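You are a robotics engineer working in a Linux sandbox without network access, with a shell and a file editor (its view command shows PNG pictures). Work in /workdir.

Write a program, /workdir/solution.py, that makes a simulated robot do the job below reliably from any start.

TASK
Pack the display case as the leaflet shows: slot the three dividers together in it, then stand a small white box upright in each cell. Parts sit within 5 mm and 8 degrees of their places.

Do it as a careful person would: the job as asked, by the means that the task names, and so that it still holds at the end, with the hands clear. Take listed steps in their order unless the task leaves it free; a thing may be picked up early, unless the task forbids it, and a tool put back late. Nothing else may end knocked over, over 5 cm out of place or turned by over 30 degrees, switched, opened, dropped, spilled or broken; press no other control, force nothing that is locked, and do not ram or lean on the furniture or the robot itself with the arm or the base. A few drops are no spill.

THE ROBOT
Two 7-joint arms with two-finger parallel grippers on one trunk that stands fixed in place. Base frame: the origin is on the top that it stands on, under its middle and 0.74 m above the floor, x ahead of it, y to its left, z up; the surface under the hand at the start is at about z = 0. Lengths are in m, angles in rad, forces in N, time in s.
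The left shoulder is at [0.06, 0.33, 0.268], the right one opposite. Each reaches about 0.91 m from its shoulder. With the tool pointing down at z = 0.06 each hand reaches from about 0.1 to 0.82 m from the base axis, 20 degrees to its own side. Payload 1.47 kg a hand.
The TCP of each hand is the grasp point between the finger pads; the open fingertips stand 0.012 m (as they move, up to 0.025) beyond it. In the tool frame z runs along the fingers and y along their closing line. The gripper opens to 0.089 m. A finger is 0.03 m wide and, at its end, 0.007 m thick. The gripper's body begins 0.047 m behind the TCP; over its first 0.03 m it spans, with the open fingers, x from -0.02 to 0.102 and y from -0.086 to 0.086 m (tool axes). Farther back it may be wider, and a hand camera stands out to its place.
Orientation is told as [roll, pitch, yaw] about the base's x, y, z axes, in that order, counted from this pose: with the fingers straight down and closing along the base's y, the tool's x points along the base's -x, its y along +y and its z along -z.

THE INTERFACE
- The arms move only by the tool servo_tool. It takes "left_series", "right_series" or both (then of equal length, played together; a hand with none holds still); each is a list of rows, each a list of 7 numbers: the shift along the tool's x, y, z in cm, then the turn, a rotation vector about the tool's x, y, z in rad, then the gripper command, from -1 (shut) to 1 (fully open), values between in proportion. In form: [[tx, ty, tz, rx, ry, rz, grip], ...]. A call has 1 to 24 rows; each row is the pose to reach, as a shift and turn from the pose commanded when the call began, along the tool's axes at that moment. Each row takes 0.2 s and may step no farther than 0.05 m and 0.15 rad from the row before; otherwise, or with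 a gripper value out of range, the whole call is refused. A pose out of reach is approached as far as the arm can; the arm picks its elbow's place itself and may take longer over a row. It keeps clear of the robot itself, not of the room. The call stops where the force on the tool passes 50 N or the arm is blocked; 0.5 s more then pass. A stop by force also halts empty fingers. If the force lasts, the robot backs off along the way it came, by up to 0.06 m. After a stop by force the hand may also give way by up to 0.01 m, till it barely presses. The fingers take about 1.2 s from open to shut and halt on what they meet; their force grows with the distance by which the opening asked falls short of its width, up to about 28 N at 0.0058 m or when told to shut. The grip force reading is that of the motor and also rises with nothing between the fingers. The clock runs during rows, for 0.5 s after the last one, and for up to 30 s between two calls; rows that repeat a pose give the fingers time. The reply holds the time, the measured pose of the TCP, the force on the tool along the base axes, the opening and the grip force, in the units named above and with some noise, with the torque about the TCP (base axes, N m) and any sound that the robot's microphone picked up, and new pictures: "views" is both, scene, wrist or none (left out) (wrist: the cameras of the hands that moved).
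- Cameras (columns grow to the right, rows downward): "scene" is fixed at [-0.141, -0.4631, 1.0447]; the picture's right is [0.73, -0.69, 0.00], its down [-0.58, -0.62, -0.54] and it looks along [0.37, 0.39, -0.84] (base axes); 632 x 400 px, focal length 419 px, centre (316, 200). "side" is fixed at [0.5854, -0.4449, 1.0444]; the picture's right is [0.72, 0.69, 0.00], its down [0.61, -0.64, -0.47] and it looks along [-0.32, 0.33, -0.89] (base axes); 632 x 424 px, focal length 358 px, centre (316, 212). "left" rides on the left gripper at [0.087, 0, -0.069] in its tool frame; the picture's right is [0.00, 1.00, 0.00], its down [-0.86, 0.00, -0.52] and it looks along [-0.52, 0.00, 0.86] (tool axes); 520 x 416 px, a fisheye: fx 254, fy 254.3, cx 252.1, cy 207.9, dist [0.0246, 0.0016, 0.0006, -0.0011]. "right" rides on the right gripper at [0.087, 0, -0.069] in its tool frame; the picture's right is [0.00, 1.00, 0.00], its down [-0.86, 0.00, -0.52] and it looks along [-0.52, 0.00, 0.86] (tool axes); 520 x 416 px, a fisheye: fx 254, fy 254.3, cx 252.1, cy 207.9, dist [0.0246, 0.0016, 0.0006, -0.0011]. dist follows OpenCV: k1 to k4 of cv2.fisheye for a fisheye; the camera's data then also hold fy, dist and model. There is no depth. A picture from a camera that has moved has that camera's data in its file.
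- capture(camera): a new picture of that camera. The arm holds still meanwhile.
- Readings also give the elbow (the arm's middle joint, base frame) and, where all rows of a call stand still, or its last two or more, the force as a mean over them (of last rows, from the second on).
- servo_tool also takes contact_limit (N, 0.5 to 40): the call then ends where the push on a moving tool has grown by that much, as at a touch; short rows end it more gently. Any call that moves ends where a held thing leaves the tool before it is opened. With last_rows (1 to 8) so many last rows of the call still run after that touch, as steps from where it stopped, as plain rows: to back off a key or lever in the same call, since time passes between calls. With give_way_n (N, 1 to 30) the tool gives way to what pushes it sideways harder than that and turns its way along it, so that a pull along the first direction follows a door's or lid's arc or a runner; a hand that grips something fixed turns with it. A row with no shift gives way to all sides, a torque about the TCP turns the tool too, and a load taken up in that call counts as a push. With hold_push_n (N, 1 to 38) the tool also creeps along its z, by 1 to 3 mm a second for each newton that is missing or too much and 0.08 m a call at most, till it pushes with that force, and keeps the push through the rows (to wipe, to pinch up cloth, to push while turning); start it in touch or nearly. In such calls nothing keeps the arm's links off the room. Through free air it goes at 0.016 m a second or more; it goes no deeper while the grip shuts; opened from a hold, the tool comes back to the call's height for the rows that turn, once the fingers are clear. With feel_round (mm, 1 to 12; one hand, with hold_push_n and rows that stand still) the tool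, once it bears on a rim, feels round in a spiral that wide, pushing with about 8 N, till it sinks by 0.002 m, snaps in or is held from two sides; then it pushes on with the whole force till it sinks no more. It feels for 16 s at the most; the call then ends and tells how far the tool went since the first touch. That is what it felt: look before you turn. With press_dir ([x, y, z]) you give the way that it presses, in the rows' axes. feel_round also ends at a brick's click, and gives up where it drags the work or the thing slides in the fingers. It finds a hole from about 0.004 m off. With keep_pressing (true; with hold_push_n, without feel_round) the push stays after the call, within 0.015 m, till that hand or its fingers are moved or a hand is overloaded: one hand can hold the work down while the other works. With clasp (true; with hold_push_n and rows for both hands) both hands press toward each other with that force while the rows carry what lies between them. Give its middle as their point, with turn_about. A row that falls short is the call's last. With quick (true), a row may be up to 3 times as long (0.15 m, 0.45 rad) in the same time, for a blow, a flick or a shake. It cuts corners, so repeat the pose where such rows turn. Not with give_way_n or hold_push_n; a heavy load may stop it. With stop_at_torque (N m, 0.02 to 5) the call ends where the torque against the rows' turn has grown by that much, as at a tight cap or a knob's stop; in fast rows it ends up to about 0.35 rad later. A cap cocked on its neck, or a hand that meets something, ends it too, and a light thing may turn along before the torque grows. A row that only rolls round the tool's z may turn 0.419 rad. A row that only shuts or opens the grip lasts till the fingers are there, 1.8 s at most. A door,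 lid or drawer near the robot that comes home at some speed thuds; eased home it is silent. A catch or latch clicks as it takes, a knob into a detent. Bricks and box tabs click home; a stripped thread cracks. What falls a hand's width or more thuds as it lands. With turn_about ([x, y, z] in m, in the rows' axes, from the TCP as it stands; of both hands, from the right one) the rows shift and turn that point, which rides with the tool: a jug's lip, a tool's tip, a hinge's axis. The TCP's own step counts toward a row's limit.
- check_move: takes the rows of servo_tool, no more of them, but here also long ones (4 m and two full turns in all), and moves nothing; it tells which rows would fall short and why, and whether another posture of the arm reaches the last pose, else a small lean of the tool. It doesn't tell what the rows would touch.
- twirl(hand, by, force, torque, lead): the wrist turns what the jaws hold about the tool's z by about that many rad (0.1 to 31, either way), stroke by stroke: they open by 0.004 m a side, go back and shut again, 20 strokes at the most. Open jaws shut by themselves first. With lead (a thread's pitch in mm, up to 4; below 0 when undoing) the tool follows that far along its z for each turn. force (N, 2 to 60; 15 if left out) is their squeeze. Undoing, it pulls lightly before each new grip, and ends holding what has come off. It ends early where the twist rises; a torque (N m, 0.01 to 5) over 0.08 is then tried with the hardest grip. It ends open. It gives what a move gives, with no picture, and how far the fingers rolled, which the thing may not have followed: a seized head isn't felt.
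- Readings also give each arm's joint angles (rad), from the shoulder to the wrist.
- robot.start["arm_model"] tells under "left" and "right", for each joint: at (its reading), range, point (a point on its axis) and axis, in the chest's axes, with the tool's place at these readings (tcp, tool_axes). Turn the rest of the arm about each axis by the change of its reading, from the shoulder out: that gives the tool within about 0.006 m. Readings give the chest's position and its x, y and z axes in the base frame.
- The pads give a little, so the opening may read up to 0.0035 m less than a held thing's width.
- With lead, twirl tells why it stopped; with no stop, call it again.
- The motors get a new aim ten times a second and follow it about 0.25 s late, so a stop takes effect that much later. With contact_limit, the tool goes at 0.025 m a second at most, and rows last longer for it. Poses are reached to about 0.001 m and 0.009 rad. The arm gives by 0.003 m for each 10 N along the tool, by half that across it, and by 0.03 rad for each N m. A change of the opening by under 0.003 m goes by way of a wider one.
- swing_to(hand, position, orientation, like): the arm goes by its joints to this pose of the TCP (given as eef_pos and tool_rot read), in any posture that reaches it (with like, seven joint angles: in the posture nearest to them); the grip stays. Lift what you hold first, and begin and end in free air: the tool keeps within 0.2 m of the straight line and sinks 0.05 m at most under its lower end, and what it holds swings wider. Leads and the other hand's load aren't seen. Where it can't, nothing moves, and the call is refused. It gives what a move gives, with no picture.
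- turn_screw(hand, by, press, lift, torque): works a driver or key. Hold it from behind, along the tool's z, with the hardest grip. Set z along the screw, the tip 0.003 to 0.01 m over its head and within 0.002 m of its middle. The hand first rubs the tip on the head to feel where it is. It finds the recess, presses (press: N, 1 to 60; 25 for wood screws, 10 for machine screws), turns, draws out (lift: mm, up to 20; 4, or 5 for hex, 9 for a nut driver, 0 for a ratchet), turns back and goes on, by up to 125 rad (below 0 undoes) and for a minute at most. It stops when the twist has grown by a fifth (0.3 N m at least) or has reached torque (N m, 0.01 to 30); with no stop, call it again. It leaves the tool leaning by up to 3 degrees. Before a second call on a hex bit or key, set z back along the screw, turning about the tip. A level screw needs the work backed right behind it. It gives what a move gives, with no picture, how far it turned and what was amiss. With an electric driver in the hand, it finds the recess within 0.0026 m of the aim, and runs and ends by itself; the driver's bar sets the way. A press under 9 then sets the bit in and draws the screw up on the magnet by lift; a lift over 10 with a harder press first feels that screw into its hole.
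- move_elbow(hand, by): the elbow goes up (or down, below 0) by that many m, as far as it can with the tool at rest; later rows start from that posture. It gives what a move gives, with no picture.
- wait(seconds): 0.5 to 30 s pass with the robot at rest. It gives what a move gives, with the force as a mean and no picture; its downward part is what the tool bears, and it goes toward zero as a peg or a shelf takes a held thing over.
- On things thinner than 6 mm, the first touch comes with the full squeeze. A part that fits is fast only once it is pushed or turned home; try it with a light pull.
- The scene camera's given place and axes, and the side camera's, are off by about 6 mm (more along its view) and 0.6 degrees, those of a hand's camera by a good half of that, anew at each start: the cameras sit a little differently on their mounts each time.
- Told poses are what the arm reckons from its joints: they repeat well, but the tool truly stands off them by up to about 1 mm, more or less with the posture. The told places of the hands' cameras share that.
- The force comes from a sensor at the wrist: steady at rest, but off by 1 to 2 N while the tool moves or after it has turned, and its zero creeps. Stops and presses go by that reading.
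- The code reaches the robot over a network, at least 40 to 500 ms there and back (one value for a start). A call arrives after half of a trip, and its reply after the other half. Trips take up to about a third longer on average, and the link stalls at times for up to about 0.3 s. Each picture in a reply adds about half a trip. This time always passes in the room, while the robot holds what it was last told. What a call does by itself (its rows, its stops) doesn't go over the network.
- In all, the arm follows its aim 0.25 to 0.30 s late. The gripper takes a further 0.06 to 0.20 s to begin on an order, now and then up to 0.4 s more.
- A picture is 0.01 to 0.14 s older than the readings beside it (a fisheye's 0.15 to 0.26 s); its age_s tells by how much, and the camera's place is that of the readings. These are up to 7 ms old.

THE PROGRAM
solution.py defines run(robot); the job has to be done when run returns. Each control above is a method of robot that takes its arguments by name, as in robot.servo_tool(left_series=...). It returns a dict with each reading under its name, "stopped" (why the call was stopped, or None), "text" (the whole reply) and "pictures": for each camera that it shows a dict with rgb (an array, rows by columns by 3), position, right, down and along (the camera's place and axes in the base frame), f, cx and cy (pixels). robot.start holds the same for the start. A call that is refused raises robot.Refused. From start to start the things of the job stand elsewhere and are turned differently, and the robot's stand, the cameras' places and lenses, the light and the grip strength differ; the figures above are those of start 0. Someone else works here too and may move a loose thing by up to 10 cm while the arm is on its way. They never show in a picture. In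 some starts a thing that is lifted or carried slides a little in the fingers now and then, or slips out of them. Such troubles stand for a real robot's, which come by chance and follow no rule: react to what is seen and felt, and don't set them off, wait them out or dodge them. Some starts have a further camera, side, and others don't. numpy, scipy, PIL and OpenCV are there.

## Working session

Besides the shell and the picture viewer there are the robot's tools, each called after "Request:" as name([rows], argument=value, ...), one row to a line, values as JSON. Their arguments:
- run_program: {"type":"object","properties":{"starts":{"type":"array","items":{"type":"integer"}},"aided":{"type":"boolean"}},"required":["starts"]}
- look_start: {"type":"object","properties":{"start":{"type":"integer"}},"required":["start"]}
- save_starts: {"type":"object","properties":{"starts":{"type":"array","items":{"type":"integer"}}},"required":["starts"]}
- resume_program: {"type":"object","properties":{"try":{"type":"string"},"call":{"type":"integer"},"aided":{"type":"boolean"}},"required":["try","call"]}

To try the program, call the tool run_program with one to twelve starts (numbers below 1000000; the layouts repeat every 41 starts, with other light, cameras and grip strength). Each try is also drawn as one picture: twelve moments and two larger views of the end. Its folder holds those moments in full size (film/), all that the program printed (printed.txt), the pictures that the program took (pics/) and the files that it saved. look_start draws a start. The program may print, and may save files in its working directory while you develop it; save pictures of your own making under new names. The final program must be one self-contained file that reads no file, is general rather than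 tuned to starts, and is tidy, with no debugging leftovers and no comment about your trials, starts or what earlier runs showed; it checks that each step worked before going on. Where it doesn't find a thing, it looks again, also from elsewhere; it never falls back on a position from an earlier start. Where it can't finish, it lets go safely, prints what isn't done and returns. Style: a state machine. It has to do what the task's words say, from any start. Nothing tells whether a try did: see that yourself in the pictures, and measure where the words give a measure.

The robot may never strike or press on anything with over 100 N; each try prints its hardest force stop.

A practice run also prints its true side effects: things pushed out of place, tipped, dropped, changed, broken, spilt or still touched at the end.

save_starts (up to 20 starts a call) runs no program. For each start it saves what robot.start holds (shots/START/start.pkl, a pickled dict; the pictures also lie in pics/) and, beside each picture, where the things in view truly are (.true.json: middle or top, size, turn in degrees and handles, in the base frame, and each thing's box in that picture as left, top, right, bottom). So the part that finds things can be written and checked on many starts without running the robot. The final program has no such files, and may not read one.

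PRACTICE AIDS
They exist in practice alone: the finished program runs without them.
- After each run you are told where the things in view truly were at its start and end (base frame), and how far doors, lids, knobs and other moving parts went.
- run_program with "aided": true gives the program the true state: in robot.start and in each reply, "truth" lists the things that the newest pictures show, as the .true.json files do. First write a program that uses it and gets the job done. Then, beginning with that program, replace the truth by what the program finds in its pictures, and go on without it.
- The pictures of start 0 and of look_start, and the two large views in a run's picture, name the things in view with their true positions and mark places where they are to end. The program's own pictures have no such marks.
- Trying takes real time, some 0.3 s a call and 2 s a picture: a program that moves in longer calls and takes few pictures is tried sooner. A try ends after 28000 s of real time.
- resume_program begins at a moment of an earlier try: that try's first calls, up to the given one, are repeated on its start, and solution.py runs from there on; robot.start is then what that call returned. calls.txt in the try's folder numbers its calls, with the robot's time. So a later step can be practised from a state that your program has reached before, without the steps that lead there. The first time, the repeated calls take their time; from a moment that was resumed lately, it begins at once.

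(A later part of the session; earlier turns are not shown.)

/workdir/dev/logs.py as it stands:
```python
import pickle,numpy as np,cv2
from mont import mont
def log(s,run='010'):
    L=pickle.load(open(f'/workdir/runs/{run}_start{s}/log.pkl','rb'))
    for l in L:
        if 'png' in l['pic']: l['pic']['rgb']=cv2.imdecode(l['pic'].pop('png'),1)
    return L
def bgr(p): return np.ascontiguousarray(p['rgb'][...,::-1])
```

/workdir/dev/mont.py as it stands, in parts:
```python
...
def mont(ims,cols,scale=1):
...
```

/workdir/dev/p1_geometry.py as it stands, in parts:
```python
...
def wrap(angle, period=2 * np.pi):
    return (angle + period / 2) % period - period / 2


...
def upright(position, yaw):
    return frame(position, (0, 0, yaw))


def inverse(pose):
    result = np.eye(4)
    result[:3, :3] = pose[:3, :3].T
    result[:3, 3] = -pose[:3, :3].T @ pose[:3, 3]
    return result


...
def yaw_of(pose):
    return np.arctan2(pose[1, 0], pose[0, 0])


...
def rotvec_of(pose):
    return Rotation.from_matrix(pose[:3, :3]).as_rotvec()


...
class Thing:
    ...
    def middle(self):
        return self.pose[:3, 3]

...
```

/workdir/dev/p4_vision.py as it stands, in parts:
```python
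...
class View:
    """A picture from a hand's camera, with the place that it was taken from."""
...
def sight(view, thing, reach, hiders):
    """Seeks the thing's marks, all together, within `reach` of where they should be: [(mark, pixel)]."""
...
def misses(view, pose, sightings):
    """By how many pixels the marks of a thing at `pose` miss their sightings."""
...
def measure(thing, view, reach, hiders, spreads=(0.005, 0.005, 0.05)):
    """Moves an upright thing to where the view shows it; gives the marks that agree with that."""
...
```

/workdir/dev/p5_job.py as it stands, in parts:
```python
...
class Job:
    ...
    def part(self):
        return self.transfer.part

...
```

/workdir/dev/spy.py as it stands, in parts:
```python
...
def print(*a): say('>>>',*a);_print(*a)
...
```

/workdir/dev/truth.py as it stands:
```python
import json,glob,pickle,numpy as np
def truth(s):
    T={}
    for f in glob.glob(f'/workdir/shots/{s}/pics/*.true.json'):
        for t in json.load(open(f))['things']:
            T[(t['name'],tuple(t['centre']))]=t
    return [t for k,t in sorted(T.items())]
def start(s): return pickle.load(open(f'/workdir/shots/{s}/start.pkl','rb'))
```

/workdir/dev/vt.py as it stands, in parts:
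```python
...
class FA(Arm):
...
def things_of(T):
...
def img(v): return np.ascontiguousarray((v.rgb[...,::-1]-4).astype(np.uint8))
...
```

```bash
cd /workdir/dev; cat vt.py mont.py; cat > t_o1.py <<'E'
from logs import *
L=log(18,'012');M=log(2,'012')
for i in (75,76,81,82): print(i,L[i]['tag'])
for i in (87,94,96,97,98,105): print(i,M[i]['tag'])
ims=[bgr(L[i]['pic']) for i in (75,76)]+[bgr(M[i]['pic']) for i in (87,92,96,97)]
cv2.imwrite('/workdir/v/o1.png',np.vstack([np.hstack(ims[:3]),np.hstack(ims[3:])]))
E
python t_o1.py
```

```text
import sys,time,os
exec(''.join(open(f'/workdir/dev/{p}.py').read() for p in('p1_geometry','p2_arm','p3_plan','p4_vision')))
from logs import log,bgr,mont
from truth import truth
np.set_printoptions(precision=2,suppress=True,linewidth=200)
class FA(Arm):
    def __init__(s,name): s.name=name;s.camera_error=np.zeros(7);s.camera_mount=None
def things_of(T):
    out=[]
    for t in T:
        k={'display case':'case','small white box':'box'}.get(t['name'],t['name'])
        if k not in SIZES: continue
        c=list(t['centre'])
        if k=='box' and abs(c[2]-.058)<.0011: c[2]=.0575
        P=upright(c,np.radians(t['yaw']))
        if k=='leaflet': P=P@frame((0,-0.023,0),(-LEAFLET_LEAN,0,0))
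        out.append(Thing(k,P)); out[-1].tilt=t['tilt']
    return out
def views(s,run='010'):
    A={h:FA(h) for h in('left','right')};V=[]
    for l in log(s,run):
        if l['name'] not in A: continue
        a=A[l['name']];a.readings=l['rd'];a.camera_mount=l.get('mount',inverse(a.pose)@camera_pose(l['pic']));v=View(l['pic'],a);v.tag=l['tag'];v.truth=things_of(l['truth'] or []);v.rd=l['rd'];v.opening=a.opening;V.append(v)
    return A,V
def img(v): return np.ascontiguousarray((v.rgb[...,::-1]-4).astype(np.uint8))
def draw(v,things,im=None,col=(0,255,0),k=1):
    im=img(v) if im is None else im
    for t in things:
        x,y,z=t.half
        loop=[(-x,-y,z),(x,-y,z),(x,y,z),(-x,y,z),(-x,-y,z)] if t.kind!='leaflet' else [(-x,0,z),(x,0,z),(x,0,-z),(-x,0,-z),(-x,0,z)]
        P=np.concatenate([np.linspace(a,b,8) for a,b in zip(loop,loop[1:])])
        cv2.polylines(im,[(((v.pixels(carry(t.pose,P))+.5)*k-.5)*16).astype(np.int32)],False,col,1,cv2.LINE_AA,4)
    return im
S=(18,0,29,6,22,8,33,2)
import sys,pickle,cv2,numpy as np
def mont(ims,cols,scale=1):
    h=max(i.shape[0] for i in ims); w=max(i.shape[1] for i in ims)
    rows=(len(ims)+cols-1)//cols
    M=np.zeros((rows*h,cols*w,3),np.uint8)
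    for k,i in enumerate(ims):
        M[k//cols*h:k//cols*h+i.shape[0],k%cols*w:k%cols*w+i.shape[1]]=i
    if scale!=1: M=cv2.resize(M,None,fx=scale,fy=scale,interpolation=cv2.INTER_CUBIC if scale>1 else cv2.INTER_AREA)
    return M
75 approach
76 grip
81 approach
82 grip
87 approach
94 lift
96 align
97 insert
98 align
105 insert
```

View /workdir/v/o1.png

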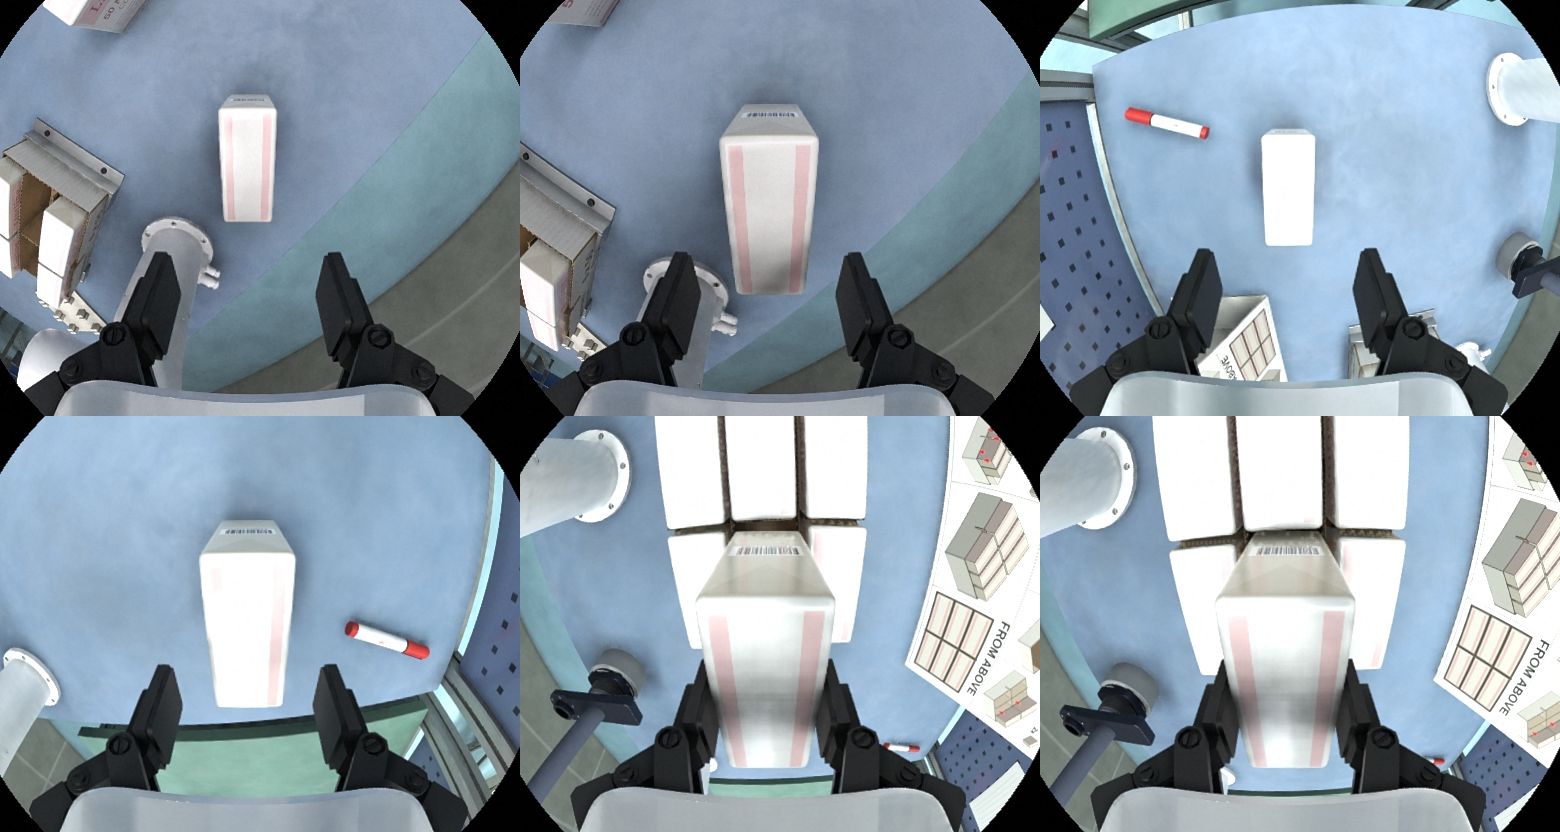

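```bash
cd /workdir/dev; cat >> vt.py <<'E'
def views2(s,run):
    """views with the calibration, things and grasp that the program had"""
    V=[];L=log(s,run);cal={}
    for l in L: cal[l['name']]=l['cal']
    for i,l in enumerate(L):
        a=FA(l['name']);a.readings=l['rd'];a.camera_mount=l['mount'];a.camera_error=cal[l['name']]
        v=View(l['pic'],a);v.i=i;v.tag=l['tag'];v.truth=things_of(l['truth'] or []);v.rd=l['rd'];v.opening=a.opening
        v.things=[Thing(*t) for t in l['things']];v.part=l['part'] and Thing(*l['part']);v.grasp=l['grasp'];V.append(v)
    return V
def near(v,kind,p):
    c=[t for t in v.truth if t.kind==kind]
    return min(c,key=lambda t:np.linalg.norm(t.middle-p)) if c else None
def rel(a,b): d=inverse(a)@b;return np.r_[d[:3,3]*1e3,np.degrees(wrap(yaw_of(d),np.pi))]
E
cat > t_o2.py <<'E'
from vt import *
for s in (18,2):
    V=views2(s,'012')
    for v,w in zip(V,V[1:]):
        if v.part is None: continue
        def toolrel(P,t):
            F=upright(P[:3,3],yaw_of(v.tool));d=inverse(F)@t.pose;return np.r_[d[:3,3]*1e3,np.degrees(wrap(yaw_of(t.pose)-yaw_of(P),np.pi))]
        if v.tag in('approach','grip') and w.part and w.tag!='approach':
            t=near(v,v.part.kind,w.part.middle)
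            if t: print(s,v.i,v.arm.name,v.tag,v.part.kind,'true-est (tool dirs)',toolrel(w.part.pose,t))
        if v.tag=='align' and w.tag=='insert':
            P=v.tool@inverse(w.grasp);t=near(v,v.part.kind,P[:3,3])
            if t: print(s,v.i,v.arm.name,v.tag,v.part.kind,'      ->held',toolrel(P,t),t.tilt)
E
python t_o2.py | awk '{$1=$1};1'
```

```text
18 16 right approach short divider true-est (tool dirs) [-0.35 0.75 0. 0.06]
18 17 right grip short divider true-est (tool dirs) [-0.65 1.18 0. -0.01]
18 18 right grip short divider true-est (tool dirs) [-0.95 0.83 0. -0.35]
18 22 right align short divider ->held [0.44 0.4 0.73 0.04] 0
18 25 right approach long divider true-est (tool dirs) [-0.14 0.7 0. -0.08]
18 26 right grip long divider true-est (tool dirs) [ 0.03 0.78 0. -0.15]
18 27 right grip long divider true-est (tool dirs) [-0.23 0.95 0. -0.34]
18 30 right align long divider ->held [-0.15 -0.74 0.35 -0.27] 0
18 33 left approach long divider true-est (tool dirs) [0.73 0.36 0. 0.17]
18 34 left grip long divider true-est (tool dirs) [ 0.74 0.51 0. -0.02]
18 35 left grip long divider true-est (tool dirs) [0.65 1.17 0. 0. ]
18 38 left align long divider ->held [-0.65 0.16 -0.41 0.12] 0
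18 41 right approach box true-est (tool dirs) [0.31 0.76 0. 0.05]
18 42 right grip box true-est (tool dirs) [-0.03 0.8 0. -0.05]
18 43 right grip box true-est (tool dirs) [ 0.02 0.82 0. -0.04]
18 47 right align box ->held [ 0.13 -0.21 0.79 -0.24] 1
18 50 right approach box true-est (tool dirs) [0.35 0.38 0. 0.27]
18 51 right grip box true-est (tool dirs) [0.77 0.48 0. 0.22]
18 52 right grip box true-est (tool dirs) [0.66 0.42 0. 0.27]
18 55 right align box ->held [ 0.47 0.16 -0.32 0.3 ] 0
18 58 right approach box true-est (tool dirs) [ 1.22 -0.01 0. 0.07]
18 59 right grip box true-est (tool dirs) [1.29 0.28 0. 0.08]
18 60 right grip box true-est (tool dirs) [ 1.48 -0.48 0. 0.01]
18 63 right align box ->held [ 0.61 -0.87 -1. -0.43] 0
18 66 right approach box true-est (tool dirs) [0.45 0.07 0. 0.08]
18 67 right grip box true-est (tool dirs) [0.56 0.47 0. 0.23]
18 68 right grip box true-est (tool dirs) [ 0.3 0.43 0. -0.15]
18 71 right align box ->held [ 1.38 -0.51 -0.12 -0.12] 0
18 75 right approach box true-est (tool dirs) [-0.1 -0.61 0. 0.02]
18 77 right approach box true-est (tool dirs) [-0.05 -0.54 0. -0.07]
18 79 right approach box true-est (tool dirs) [-0.12 -0.42 0. -0.04]
18 81 right approach box true-est (tool dirs) [ 0.31 -0.65 0. -0.08]
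18 82 right grip box true-est (tool dirs) [ 0.33 -0.38 0. -0.13]
18 83 right grip box true-est (tool dirs) [ 0.89 -1.03 0. -0.32]
18 86 right align box ->held [ 0.46 -0.42 -0.37 -0.25] 0
18 89 right approach box true-est (tool dirs) [ 0.33 -0.71 0. -0.08]
18 90 right grip box true-est (tool dirs) [ 0.71 -1.04 0. -0.13]
18 91 right grip box true-est (tool dirs) [ 0.7 -1.93 0. -0.27]
18 94 right align box ->held [-0.27 -0.03 0.37 -0.48] 0
2 17 left approach short divider true-est (tool dirs) [ 0.01 -0.76 0. 0.35]
2 18 left grip short divider true-est (tool dirs) [ 0.01 -0.59 0. 0.36]
2 19 left grip short divider true-est (tool dirs) [-0.05 -0.51 0. 0.31]
2 25 left align short divider ->held [ 0.01 -0.25 -0.05 -0.4 ] 0
2 28 left approach long divider true-est (tool dirs) [-0.72 -0.62 0. 0.46]
2 29 left grip long divider true-est (tool dirs) [-0.72 -0.42 0. 0.52]
2 30 left grip long divider true-est (tool dirs) [ 0.18 0.04 0. -0.01]
2 33 left align long divider ->held [-0.33 -0.24 -0.09 0.16] 0
2 36 left approach long divider true-est (tool dirs) [-0.47 -0.35 0. 0.5 ]
2 37 left grip long divider true-est (tool dirs) [-0.33 -0.23 0. 0.4 ]
2 38 left grip long divider true-est (tool dirs) [-0.36 0.17 0. -0.04]
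2 41 left align long divider ->held [0.58 0.33 0.52 0.16] 0
2 44 left approach box true-est (tool dirs) [ 0.29 -0.88 0. 0.41]
2 45 left grip box true-est (tool dirs) [ 0.23 -0.98 0. 0.45]
2 46 left grip box true-est (tool dirs) [0.26 0.04 0. 0.41]
2 49 left align box ->held [1.81 0.55 0.55 0.07] 0
2 53 right approach box true-est (tool dirs) [-0.81 -0.5 0. 0.12]
2 54 right grip box true-est (tool dirs) [ 0.24 -0.28 0. 0.2 ]
2 55 right grip box true-est (tool dirs) [ 0.5 -0.29 0. -0.96]
2 58 right align box ->held [ 1.43 -0.32 1.03 -1.1 ] 0
2 61 left approach box true-est (tool dirs) [ 0.35 -0.71 0. -0.41]
2 62 left grip box true-est (tool dirs) [ 1.65 -0.72 0. -0.44]
2 63 left grip box true-est (tool dirs) [ 1.07 0. 0. -0.19]
2 67 left align box ->held [ 1.28 1.16 0.56 -0.09] 1
2 70 right approach box true-est (tool dirs) [0.21 0.42 0. 0.24]
2 71 right grip box true-est (tool dirs) [0.4 0.26 0. 0.24]
2 72 right grip box true-est (tool dirs) [ 0.41 -0.43 0. 0.27]
2 75 right align box ->held [ 0.61 -0.17 1.22 0.39] 1
2 78 left approach box true-est (tool dirs) [ 0.52 -0.7 0. 0.49]
2 79 left grip box true-est (tool dirs) [ 1.24 -0.72 0. 0.49]
2 80 left grip box true-est (tool dirs) [ 1.03 -0.64 0. -0.26]
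2 83 left align box ->held [ 0.85 0.21 0.25 -0.31] 0
2 87 right approach box true-est (tool dirs) [-0.36 -0.12 0. 0.12]
2 91 right approach box true-est (tool dirs) [-0.23 -0.18 0. 0.22]
2 92 right grip box true-est (tool dirs) [-0.67 0.28 0. 0.19]
2 93 right grip box true-est (tool dirs) [ 1.02 -0.23 0. -1.06]
2 96 right align box ->held [ 1.22 -0.57 -0.16 -1.84] 0
2 98 right align box ->held [ 0.58 -0.88 -0.17 -0.9 ] 0
2 101 right align box ->held [ 0.68 -0.96 0.53 -0.85] 1
2 104 right align box ->held [ 1.09 -0.51 0.32 -0.95] 0
2 106 right align box ->held [ 1.08 -0.14 0.49 -1.36] 0
```

```bash
cd /workdir/dev; cat > t_o3.py <<'E'
from vt import *
for s in (18,2):
    V=views2(s,'012')
    for v,w in zip(V,V[1:]):
        if v.tag in('align','verify'):
            c=[t for t in w.things if t.kind=='case'][0];t=near(v,'case',c.middle)
            if t:
                hid=list(v.things)
                if w.grasp is not None and v.tag=='align': hid=[h for h in hid if not np.allclose(h.pose,v.part.pose)]+[Thing(v.part.kind,v.tool@inverse(w.grasp))]
                hid=[h for h in hid if h.kind!='case']
                c2=Thing('case',t.pose);m=measure(c2,v,.005,hid,(.003,.003,.02))
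                print(s,v.i,v.arm.name[0],v.tag,v.part.kind[:3],'head',round(np.degrees(yaw_of(v.tool))),'true',t.middle[:2]*1e3,'est-true',(c.middle-t.middle)[:2]*1e3,'fresh',(c2.middle-t.middle)[:2]*1e3,'long',sum(abs(k.along[0])>.5 for k in m),'end',sum(abs(k.along[1])>.5 for k in m))
E
python t_o3.py | awk '{$1=$1};1'
```

```text
18 20 r align sho head 0 true [ 285. -250.] est-true [1.33 0.7 ] fresh [1.37 0.7 ] long 11 end 16
18 21 r align sho head 0 true [ 285. -250.] est-true [-0.93 0.69] fresh [-0.93 0.69] long 15 end 16
18 22 r align sho head 0 true [ 285. -250.] est-true [-0.72 0.37] fresh [-0.7 0.37] long 14 end 16
18 24 r verify sho head 0 true [ 285. -249.] est-true [1.12 0.3 ] fresh [1.15 0.31] long 11 end 16
18 29 r align lon head 90 true [ 285. -249.] est-true [-1.15 -0. ] fresh [-1.17 -0.01] long 24 end 10
18 30 r align lon head 90 true [ 285. -249.] est-true [-1.45 0.66] fresh [-1.46 0.67] long 22 end 10
18 32 r verify lon head 90 true [ 284. -249.] est-true [-0.96 0.82] fresh [-0.96 0.82] long 21 end 9
18 37 l align lon head -90 true [ 284. -249.] est-true [ 0.82 -1.51] fresh [ 0.83 -1.56] long 21 end 8
18 38 l align lon head -90 true [ 284. -249.] est-true [ 0.7 -1.74] fresh [ 0.7 -1.74] long 20 end 7
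18 40 l verify lon head -91 true [ 284. -251.] est-true [ 0.98 -0.08] fresh [ 0.98 -0.09] long 20 end 8
18 45 r align box head 90 true [ 284. -251.] est-true [-0.32 -2.85] fresh [-0.35 -2.89] long 11 end 8
18 46 r align box head 90 true [ 284. -251.] est-true [-0.79 0.18] fresh [-0.81 0.22] long 10 end 8
18 47 r align box head 90 true [ 284. -251.] est-true [-0.48 0.55] fresh [-0.47 0.56] long 10 end 8
18 49 r verify box head 90 true [ 284. -251.] est-true [-0.45 0.74] fresh [-0.45 0.75] long 14 end 13
18 54 r align box head -90 true [ 284. -251.] est-true [-0.1 0.91] fresh [-0.1 0.91] long 11 end 8
18 55 r align box head -89 true [ 284. -251.] est-true [0.19 0.67] fresh [0.25 0.67] long 11 end 8
18 57 r verify box head -90 true [ 284. -251.] est-true [0.28 0.73] fresh [0.3 0.73] long 9 end 9
18 62 r align box head 90 true [ 284. -251.] est-true [0.28 1.33] fresh [-0.01 1.34] long 0 end 8
18 63 r align box head 90 true [ 284. -251.] est-true [0.28 1.18] fresh [-0.01 1.18] long 0 end 8
18 65 r verify box head 90 true [ 284. -251.] est-true [0.01 1.24] fresh [0.11 1.23] long 5 end 12
18 70 r align box head -90 true [ 284. -251.] est-true [0.01 1.62] fresh [-0. 1.62] long 0 end 8
18 71 r align box head -90 true [ 284. -251.] est-true [0.01 1.6 ] fresh [-0. 1.6] long 0 end 8
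18 73 r verify box head -91 true [ 284. -251.] est-true [0.37 1.54] fresh [0.43 1.54] long 3 end 10
18 85 r align box head 90 true [ 284. -251.] est-true [0.37 1.32] fresh [-0. 1.32] long 0 end 8
18 86 r align box head 90 true [ 284. -251.] est-true [0.37 1.14] fresh [-0.01 1.13] long 0 end 8
18 88 r verify box head 90 true [ 284. -251.] est-true [0.37 1.34] fresh [-0. 1.35] long 0 end 10
18 93 r align box head 90 true [ 284. -251.] est-true [0.37 1.34] fresh [0. 0.] long 0 end 0
18 94 r align box head 89 true [ 284. -251.] est-true [0.37 1.34] fresh [0. 0.] long 0 end 0
2 21 l align sho head 0 true [285. 250.] est-true [0.98 0.9 ] fresh [1. 0.91] long 19 end 16
2 22 l align sho head 0 true [285. 250.] est-true [1.43 0.69] fresh [1.43 0.68] long 15 end 16
2 23 l align sho head 0 true [285. 250.] est-true [1.7 0.81] fresh [1.7 0.81] long 14 end 16
2 24 l align sho head 0 true [285. 250.] est-true [0.07 0.95] fresh [-0.28 0.98] long 13 end 16
2 25 l align sho head 0 true [285. 250.] est-true [1.34 0.83] fresh [1.35 0.82] long 18 end 16
2 27 l verify sho head 0 true [286. 251.] est-true [0.21 0.92] fresh [0.21 0.94] long 19 end 16
2 32 l align lon head 90 true [286. 251.] est-true [-0.33 1.12] fresh [-0.34 1.12] long 23 end 10
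2 33 l align lon head 90 true [286. 251.] est-true [-0.29 0.99] fresh [-0.29 0.99] long 21 end 8
2 35 l verify lon head 90 true [286. 251.] est-true [-0.33 0.97] fresh [-0.33 0.97] long 20 end 9
2 40 l align lon head -91 true [286. 251.] est-true [-0.14 -0.4 ] fresh [-0.14 -0.42] long 22 end 10
2 41 l align lon head -90 true [286. 251.] est-true [-0.03 -0.44] fresh [-0.03 -0.44] long 21 end 8
2 43 l verify lon head -90 true [286. 251.] est-true [-0.06 -1.05] fresh [-0.06 -1.05] long 20 end 8
2 48 l align box head -90 true [286. 251.] est-true [-0.16 -0.46] fresh [-0.16 -0.33] long 15 end 2
2 49 l align box head -90 true [286. 251.] est-true [-0.4 0.37] fresh [-0.41 0.4 ] long 15 end 3
2 51 l verify box head -90 true [286. 251.] est-true [-0.14 0.32] fresh [-0.14 0.31] long 15 end 5
2 57 r align box head 89 true [286. 251.] est-true [0.02 0.36] fresh [0.02 0.37] long 11 end 1
2 58 r align box head 89 true [286. 251.] est-true [0.21 0.36] fresh [0.21 0.35] long 11 end 2
2 60 r verify box head 88 true [286. 251.] est-true [0.28 0.56] fresh [0.27 0.56] long 12 end 5
2 65 l align box head -90 true [286. 251.] est-true [0.46 0.56] fresh [0.37 0. ] long 4 end 0
2 66 l align box head -90 true [286. 251.] est-true [0.11 0.56] fresh [0.01 0. ] long 4 end 0
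2 67 l align box head -90 true [286. 251.] est-true [0.32 0.56] fresh [0.26 0. ] long 4 end 0
2 69 l verify box head -90 true [286. 251.] est-true [0.35 0.36] fresh [0.33 0.38] long 4 end 2
2 74 r align box head 90 true [286. 251.] est-true [0.28 0.36] fresh [ 0.13 -0. ] long 4 end 0
2 75 r align box head 90 true [286. 251.] est-true [0.02 0.36] fresh [-0.03 0. ] long 4 end 0
2 77 r verify box head 90 true [286. 251.] est-true [0.19 0.34] fresh [0.14 0.33] long 4 end 2
2 82 l align box head -90 true [286. 251.] est-true [0.19 0.34] fresh [0. 0.] long 0 end 0
2 83 l align box head -91 true [286. 251.] est-true [0.19 0.34] fresh [0. 0.] long 0 end 0
2 85 l verify box head -91 true [286. 251.] est-true [0.19 0.34] fresh [0. 0.] long 0 end 0
2 95 r align box head 89 true [286. 251.] est-true [0.19 0.34] fresh [0. 0.] long 0 end 0
2 96 r align box head 88 true [286. 251.] est-true [0.19 0.34] fresh [0. 0.] long 0 end 0
2 98 r align box head 88 true [286. 251.] est-true [0.19 0.34] fresh [0. 0.] long 0 end 0
2 100 r align box head 88 true [286. 251.] est-true [0.19 0.34] fresh [0. 0.] long 0 end 0
2 101 r align box head 88 true [286. 251.] est-true [0.19 0.34] fresh [0. 0.] long 0 end 0
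2 103 r align box head 88 true [286. 251.] est-true [0.19 0.34] fresh [0. 0.] long 0 end 0
2 104 r align box head 88 true [286. 251.] est-true [0.19 0.34] fresh [0. 0.] long 0 end 0
2 106 r align box head 87 true [286. 251.] est-true [0.19 0.34] fresh [0. 0.] long 0 end 0
```

```bash
cd /workdir/dev; cat > t_o4.py <<'E'
from vt import *
for s in (18,2):
    V=views2(s,'012');L=log(s,'012')
    for v,l in zip(V,L):
        d=inverse(v.arm.pose)@v.tool
        x=np.r_[d[:3,3]*1e3,np.degrees(rotvec_of(d))]
        if np.linalg.norm(x[:3])>.35 or np.linalg.norm(x[3:])>.1 or (s,v.i) in((18,20),(18,45),(2,24),(2,96),(2,23),(2,25)): print(s,v.i,v.tag,x,l['pic'].get('age_s'))
V=views2(2,'012')
for i in (92,93,94,95,96,97,98):
    v=V[i];w=V[i+1]
    print(i,v.tool[:3,3]*1e3,np.degrees(v.rd['right_tool_rot']),w.grasp is not None and w.grasp[:3,3]*1e3,[t.middle*1e3 for t in v.truth if t.kind=='box' and np.linalg.norm(t.middle-v.tool[:3,3])<.07])
print([(t.kind,t.middle*1e3) for t in V[96].truth if 'div' in t.kind])
E
python t_o4.py | awk '{$1=$1};1'
```

```text
18 0 survey [-0.37 -0.12 0.33 -0.05 -0.01 -0.04] 0.198
18 4 survey [ 0.03 0.39 0.03 -0.08 0.05 0.09] 0.188
18 5 survey [ 0.16 0.77 -0.14 -0.05 0.04 -0. ] 0.198
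18 6 survey [ 0.22 0.94 0.09 -0.05 0.05 0.04] 0.204
18 7 survey [ 0.54 0.67 0.05 -0.03 0.04 0.03] 0.181
18 8 calibrate_cameras [ 0.1 -0.53 -0.39 -0.07 -0. 0.11] 0.193
18 9 calibrate_cameras [ 0.89 0.15 0.12 -0.07 -0.04 0.07] 0.201
18 10 calibrate_cameras [ 0.41 0.39 0.03 -0.01 0.01 0.05] 0.183
18 11 calibrate_cameras [-0.44 -0.1 -0.07 -0.03 -0.05 0.02] 0.201
18 15 calibrate_cameras [-0.09 -0.24 0.26 -0.11 -0. 0.04] 0.211
18 16 approach [ 0.03 -0.37 0.18 -0.1 0.04 -0. ] 0.208
18 20 align [-0.31 -0.14 0.05 -0.12 0. -0.04] 0.191
18 21 align [-0.43 -0.17 0.23 -0.06 -0.01 -0.03] 0.19
18 22 align [-0.41 -0.01 0.45 -0.1 0.05 0.03] 0.183
18 23 insert [-0.03 -0.11 0.13 -0.1 -0.01 -0.02] 0.198
18 24 verify [-0.16 -0.23 0.2 -0.07 0.08 0.02] 0.21
18 27 grip [-0.39 -0.05 -0.14 -0.04 0.09 -0.06] 0.209
18 30 align [-0.28 -0.44 0.26 -0.07 0.04 -0.05] 0.188
18 31 insert [-0.16 -0.4 0.11 -0. 0.06 -0.04] 0.202
18 32 verify [-0.22 -0.32 0.17 -0.08 0.03 -0. ] 0.209
18 33 approach [-0.25 0.63 0.03 0.03 -0.01 0.11] 0.203
18 34 grip [-0.47 0.28 0.13 -0. -0. -0. ] 0.203
18 35 grip [-0.17 0.53 -0.07 -0.04 0.01 0.01] 0.19
18 36 lift [-0.27 0.34 -0.18 0.02 -0.01 0.01] 0.185
18 37 align [ 0.31 0.47 -0.25 0. -0. 0.1 ] 0.206
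18 38 align [ 0.59 0.51 -0.17 -0. -0.07 0.09] 0.198
18 39 insert [ 0.62 0.45 -0.21 0.01 -0.03 0.06] 0.189
18 40 verify [ 0.61 0.29 0.07 0. -0.04 0.1 ] 0.21
18 43 grip [-0.23 0.05 0.04 -0.11 -0.02 -0.02] 0.182
18 44 lift [-0.15 -0.1 0.2 -0.07 0.07 0.05] 0.194
18 45 align [-0.12 -0.04 0.35 0.01 -0.04 -0.02] 0.192
18 46 align [-0.4 -0.27 0.01 -0.01 -0.01 0.02] 0.197
18 48 insert [-0.17 -0.18 0.27 -0.02 -0.02 -0.05] 0.204
18 51 grip [-0.13 -0.05 0.28 -0.11 0.01 -0.07] 0.206
18 52 grip [-0.26 -0.22 0.19 -0.02 -0.01 0.03] 0.186
18 58 approach [-0.36 -0.27 0.27 -0.06 0.04 -0. ] 0.19
18 59 grip [-0.08 -0.02 -0.04 -0.09 0.04 -0.04] 0.193
18 60 grip [-0.36 -0.24 0.18 -0.02 0.06 0.01] 0.196
18 62 align [-0.2 -0.2 0.13 -0.09 0.08 0.06] 0.191
18 63 align [-0.39 -0.28 0.03 -0.03 0.01 -0.03] 0.209
18 65 verify [-0.42 -0.22 0.01 -0.09 0.07 -0.06] 0.186
18 66 approach [-0.12 -0.1 0.28 -0.1 0.05 -0. ] 0.212
18 68 grip [-0.37 -0.1 0.01 -0.04 0.03 -0.05] 0.181
18 70 align [-0.24 -0.19 -0. -0.09 0.02 -0.09] 0.211
18 71 align [-0.44 0.19 0.1 -0.09 0.02 0.04] 0.199
18 74 approach [-0.01 -0.1 0.21 -0.07 0.07 -0.05] 0.189
18 76 grip [-0.51 -0.07 -0.01 -0.06 0.01 0.01] 0.205
18 78 grip [-0.19 0.02 0.07 -0.1 -0.05 0.04] 0.203
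18 81 approach [-0.4 -0.29 0.07 -0.11 -0.08 -0.05] 0.193
18 82 grip [-0.33 -0.27 0.16 -0.04 0.09 -0.03] 0.189
18 83 grip [-0.39 -0.25 -0.11 -0.07 -0.03 0.01] 0.182
18 85 align [ 0.06 -0.06 0.03 -0.1 -0.06 -0.02] 0.198
18 86 align [ 0.15 -0.24 0.31 -0.1 -0.07 -0.03] 0.209
18 87 insert [-0.17 -0.2 0.47 -0.03 0.02 0.02] 0.208
18 94 align [-0.24 -0.05 0.33 -0.01 0.03 -0.02] 0.206
18 96 verify [-0.05 -0.15 0.23 -0.06 -0.03 -0.09] 0.198
2 4 survey [ 0.35 -0.71 -0.01 0.08 -0.11 0.02] 0.247
2 5 survey [ 0.44 -0.55 0.08 0.11 -0.04 -0.01] 0.249
2 6 survey [-0.12 -1.06 -0.16 0.09 -0.1 0.04] 0.243
2 7 survey [-0.27 -0.32 -0.28 -0.01 -0.07 -0.02] 0.249
2 8 calibrate_cameras [-0.36 0. -0.14 0.02 -0.03 -0.01] 0.24
2 9 calibrate_cameras [-0.35 -0.08 -0.4 0.07 -0.12 -0.08] 0.251
2 10 calibrate_cameras [-0.3 -0.66 -0.4 0.01 -0.05 0.02] 0.244
2 11 calibrate_cameras [ 0.33 -0.5 -0.04 0.13 -0.03 -0.02] 0.258
2 12 calibrate_cameras [ 0.7 -0.55 -0.04 0.05 -0.04 0.06] 0.252
2 14 calibrate_cameras [ 0.25 -0.26 0.27 -0.02 -0.07 0.02] 0.175
2 16 calibrate_cameras [-0.04 -0.22 0.21 0. 0.04 -0.1 ] 0.168
2 17 approach [ 0.21 -0.82 -0.35 0.04 -0.03 0.03] 0.234
2 18 grip [ 0.33 -0.7 -0.06 0.03 -0.04 -0.01] 0.259
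2 19 grip [ 0.4 -0.57 -0.28 0.05 -0.05 0.01] 0.228
2 20 lift [ 0.22 -0.52 -0.18 0.06 -0.05 0.03] 0.24
2 21 align [ 0.09 -0.67 0.25 0.1 -0.1 -0.02] 0.241
2 22 align [-0.42 -0.6 0.05 0.1 -0.1 -0.06] 0.232
2 23 align [ 0.09 -0.76 -0.23 0.08 -0.09 -0.01] 0.244
2 24 align [-0.34 -0.83 0.1 0.1 -0.02 -0.06] 0.249
2 25 align [-0.05 -0.83 -0.1 0.1 -0.09 0.03] 0.233
2 26 insert [ 0.05 -0.77 -0.16 0.04 -0.04 -0.02] 0.228
2 27 verify [-0.07 -0.77 -0.38 0.03 -0.06 -0.01] 0.259
2 28 approach [ 0.18 -0.85 -0.03 0.05 -0.03 -0.02] 0.253
2 29 grip [ 0.44 -0.55 0.05 0.11 -0.01 -0.02] 0.23
2 30 grip [ 0.08 -0.76 -0.11 0.12 0.01 -0.04] 0.229
2 31 lift [ 0.59 -0.7 -0.23 0.11 -0.01 -0.04] 0.234
2 32 align [ 0.49 -0.43 -0.47 0.09 -0.04 -0.04] 0.226
2 33 align [ 0.51 -0.34 -0.16 0.09 -0.04 -0.02] 0.256
2 34 insert [ 0.43 -0.26 -0.26 0.04 -0.06 -0.06] 0.234
2 35 verify [ 0.45 -0.46 0.03 0.04 0.01 0.03] 0.233
2 36 approach [ 0.25 -0.63 -0.14 0.09 -0.04 -0.01] 0.234
2 37 grip [ 0.25 -0.66 -0.13 0.11 -0.04 -0.01] 0.248
2 38 grip [ 0.23 -0.56 -0.3 0.02 -0.03 -0.01] 0.247
2 39 lift [ 0.49 -0.4 -0.11 0.09 -0.02 0.05] 0.252
2 40 align [-0.43 -0.06 -0. 0.03 -0.04 0.04] 0.232
2 41 align [-0.49 -0.11 -0.18 -0.01 -0.1 -0.04] 0.245
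2 42 insert [-0.49 -0.24 -0.03 -0.03 -0.04 0.04] 0.255
2 43 verify [-0.41 0.08 -0.16 -0.02 -0.06 -0.01] 0.233
2 44 approach [-0.16 -0.6 0.15 0.04 -0.05 0. ] 0.24
2 45 grip [-0.21 -0.83 0.09 0.07 -0.07 -0.04] 0.232
2 46 grip [-0.64 -0.84 0.03 0.02 -0.11 -0.05] 0.257
2 47 lift [ 0.01 -0.89 -0.5 0.11 -0.14 -0.06] 0.252
2 49 align [-0.23 -0.27 -0.13 0.02 -0.09 -0.01] 0.232
2 50 insert [-0.6 -0.06 -0.3 -0.01 -0.11 0.01] 0.248
2 51 verify [-0.38 -0.46 -0.24 0.01 -0.07 0.06] 0.239
2 52 approach [-0.11 -0.05 0.03 -0.08 -0.11 -0.03] 0.187
2 53 approach [ 0.14 -0.07 0.47 0.03 -0. -0.07] 0.185
2 58 align [ 0.2 -0.13 0.48 -0.05 0.03 -0.04] 0.176
2 59 insert [ 0.22 0.09 0.39 0.02 0.1 -0.01] 0.195
2 60 verify [ 0.1 -0.03 0.45 0.03 0.08 0.01] 0.176
2 61 approach [ 0.09 -0.84 -0.48 0.11 -0.07 -0.01] 0.256
2 62 grip [-0.02 -1.15 -0.28 0.11 -0.07 -0. ] 0.258
2 63 grip [-0.21 -0.78 -0.2 0.07 -0.08 -0.01] 0.237
2 64 lift [ 0.01 -0.61 -0.2 0.07 -0.08 0.01] 0.256
2 65 align [-0.62 -0.53 -0.02 0.01 0.02 0.01] 0.238
2 67 align [-0.33 -0.24 -0.07 0. -0.08 -0.05] 0.244
2 68 insert [-0.6 -0.24 -0.13 0.01 -0.04 -0.05] 0.248
2 69 verify [-0.31 -0.45 -0.06 0.01 -0.06 -0.05] 0.241
2 71 grip [ 0.13 -0.26 0.2 0.04 -0.01 -0.04] 0.17
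2 72 grip [ 0.47 -0.11 0.33 0.02 -0. -0. ] 0.174
2 74 align [-0.06 0.01 0.37 0.08 -0.04 -0.01] 0.19
2 78 approach [-0.58 -0.49 -0.18 -0.06 -0.12 0.05] 0.23
2 79 grip [-0.52 -0.34 -0.18 0.03 -0.1 0.03] 0.239
2 80 grip [-0.32 -0.59 0.19 0.04 -0.08 0.02] 0.249
2 81 lift [-0.38 -0.5 -0.22 0.04 -0.08 0.01] 0.242
2 82 align [-0.42 -0.15 -0.33 0. -0.02 0.01] 0.257
2 83 align [-0.39 0. -0.2 -0.01 -0.12 0.04] 0.248
2 84 insert [-0.49 -0.1 -0.3 0. -0.12 0.03] 0.256
2 85 verify [-0.48 0.05 -0.1 -0.08 -0.11 0.01] 0.238
2 86 approach [-0.18 -0.31 0.12 -0.09 -0.05 0.02] 0.172
2 87 approach [ 0.13 -0.18 0.3 -0.03 -0.13 0. ] 0.175
2 89 search [-0.1 -0.38 0.08 0.03 -0.08 0. ] 0.197
2 92 grip [ 0.42 0.15 0.48 0.01 0.04 -0.01] 0.178
2 93 grip [ 0.02 -0.16 0.42 0.07 0.06 -0.01] 0.189
2 94 lift [ 0.22 0.03 0.3 -0.01 0.05 -0.01] 0.171
2 96 align [-0.03 -0.19 0.33 -0.03 0.01 -0.02] 0.17
2 97 insert [ 0.45 0.12 0.14 0.08 0.03 -0.05] 0.194
2 101 align [ 0.17 -0.45 0.38 -0.01 -0.05 0. ] 0.171
2 102 insert [ 0.34 0.04 0.38 -0.05 0.01 -0.04] 0.191
2 103 align [ 0. -0.34 0.23 0.05 0.03 -0.04] 0.173
92 [ 454.5 -220.5 165.32] [ 0.17 -0.11 -97.23] False []
93 [ 455.14 -220.36 115.58] [ 0.17 -0.11 -97.23] [-1.66 0.33 58.08] [array([ 455. , -221. , 57.5])]
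94 [ 454.76 -220.18 260.4 ] [ 0.11 -0.11 -97.23] [-2.25 0.37 58.18] [array([ 455., -221., 202.])]
95 [286.57 192.6 260.9 ] [ -0.17 -0.8 -91.5 ] [-2.28 0.26 58.37] [array([287., 191., 203.])]
96 [285.61 192.97 245.57] [ 0.17 -0.52 -92.48] [-2.16 0.27 58.41] [array([286., 192., 187.])]
97 [285.94 193.74 207.25] [ 0.11 -0.4 -92.42] [-2.27 0.27 58.25] [array([286., 192., 149.])]
98 [285.44 192.62 245.72] [ 0.11 -0.63 -92.42] [-2.48 0.27 58.55] [array([286., 191., 187.])]
[('short divider', array([287., 251., 47.])), ('long divider', array([315., 251., 47.])), ('long divider', array([258., 250., 47.]))]
```

```bash
cd /workdir/dev; cat >> vt.py <<'E'
def show(v,thing,reach,hid,k=2,crop=None):
    im=cv2.resize(img(v),None,fx=k,fy=k,interpolation=cv2.INTER_CUBIC)
    S_=sight(v,thing,reach,hid)
    for (m,p),e in zip(S_,misses(v,thing.pose,S_)):
        cv2.circle(im,tuple((((p+.5)*k-.5)*16).astype(int).tolist()),40,(0,160,0) if abs(e)<1 else (0,0,255),-1,cv2.LINE_AA,4)
    return im if crop is None else im[crop[1]*k:crop[3]*k,crop[0]*k:crop[2]*k]
E
cat > t_o5.py <<'E'
from vt import *
V=views2(2,'012');W=views2(18,'012')
ims=[show(V[i],V[i+1].part,.002,[],2,(130,60,380,380)) for i in(55,93,46,63)]+[show(W[i],W[i+1].part,.002,[],2,(130,60,380,380)) for i in(60,91)]
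for i in (45,46):
    c=[t for t in W[i+1].things if t.kind=='case'][0]
    ims.append(show(W[i],c,.002,[],2,(130,0,380,320)))
cv2.imwrite('/workdir/v/o2.png',mont(ims,4))
E
python t_o5.py
```

```text
(no output)
```

View /workdir/v/o2.png

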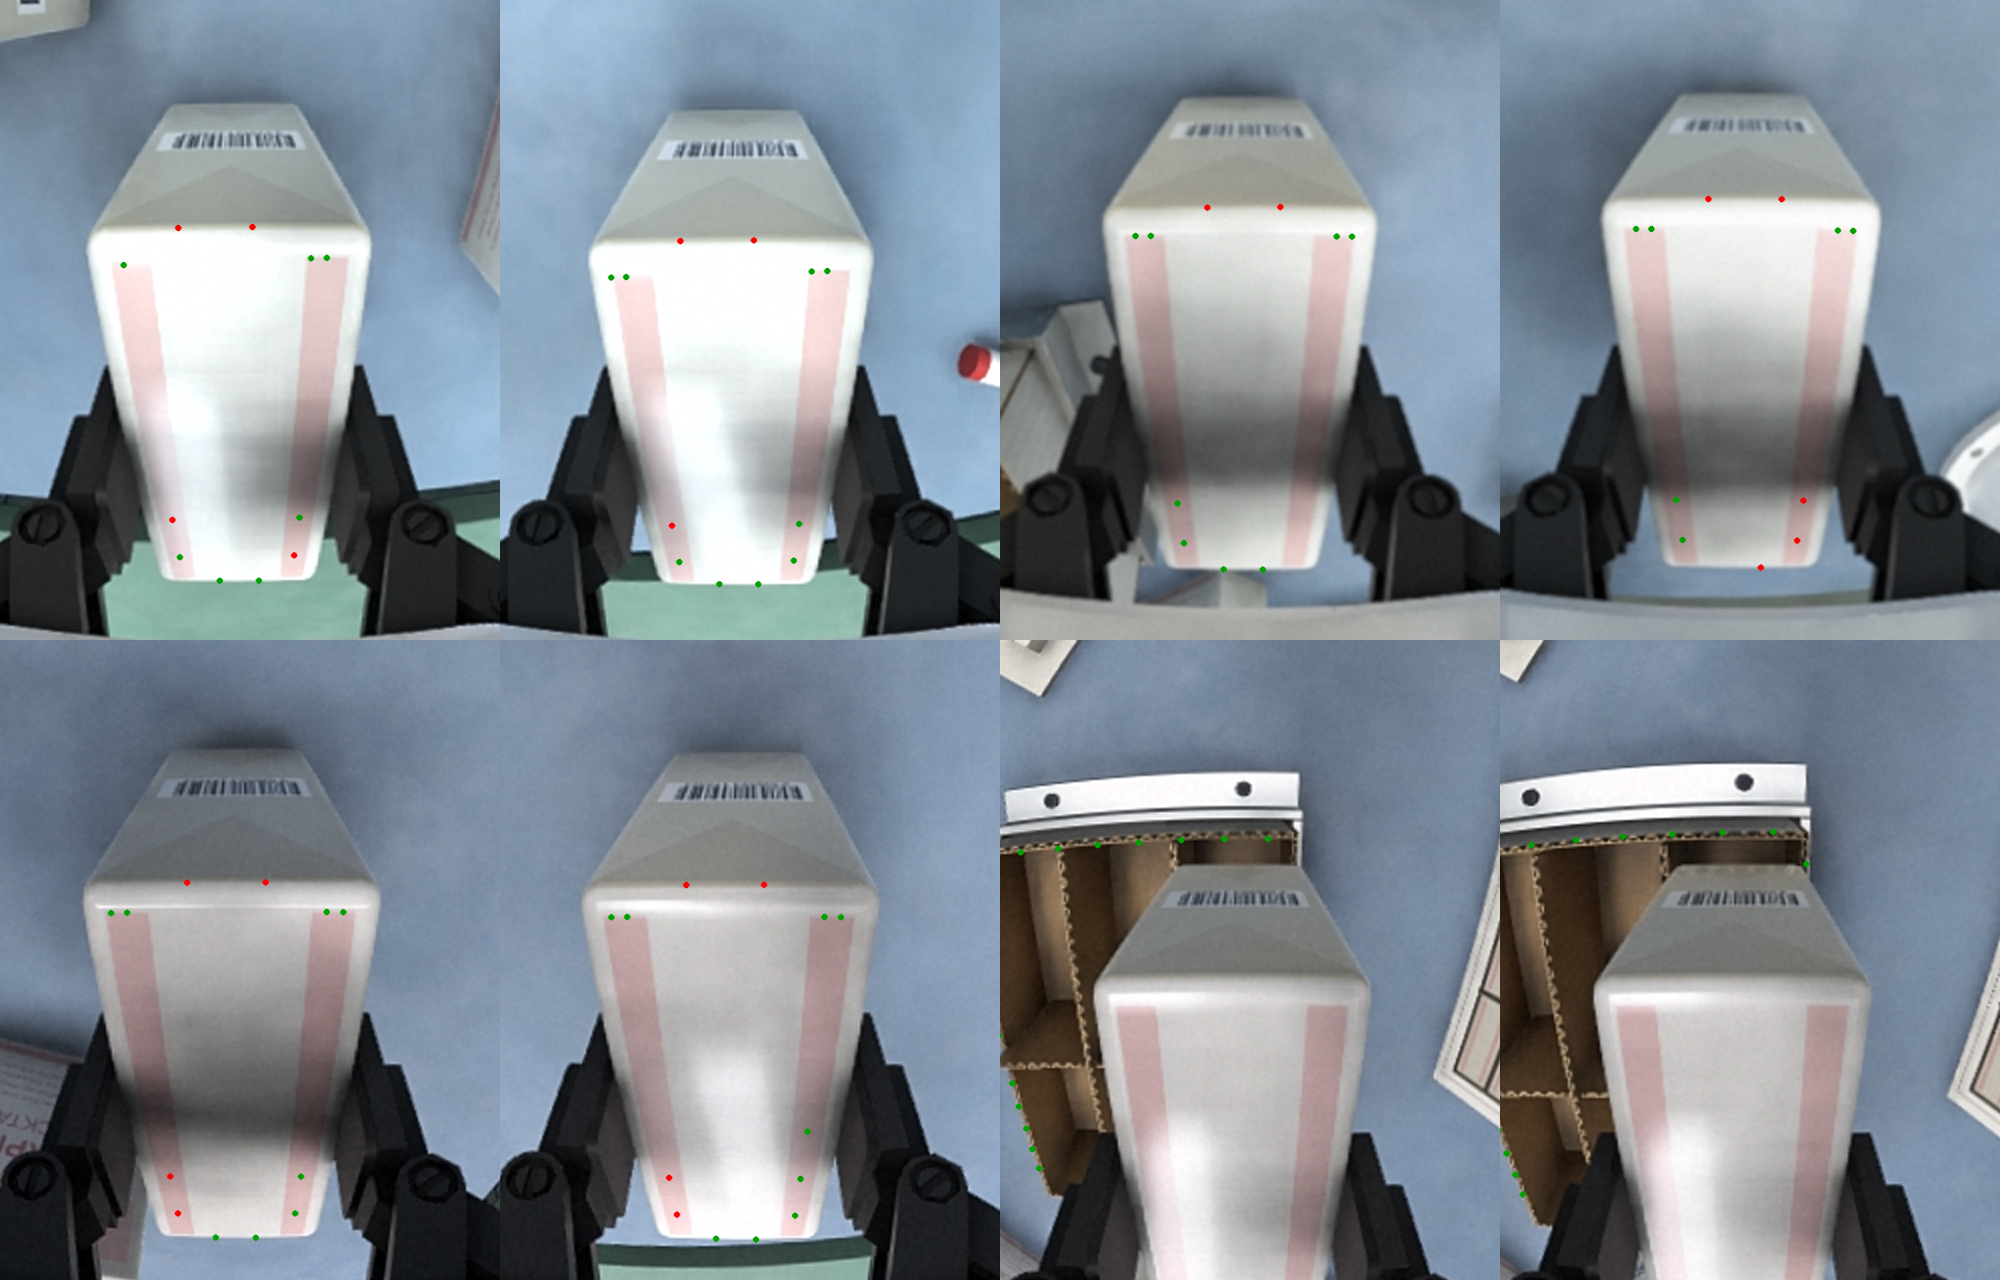

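```bash
cd /workdir/dev; cat > t_o6.py <<'E'
from vt import *
V=views2(2,'012')
ims=[]
for i in (45,46,19):
    v=V[i];im=img(v);im[v.clear<.5]=im[v.clear<.5]//2+np.array([0,0,100],np.uint8);ims.append(im)
cv2.imwrite('/workdir/v/o3.png',mont(ims,3))
E
python t_o6.py
```

```text
(no output)
```

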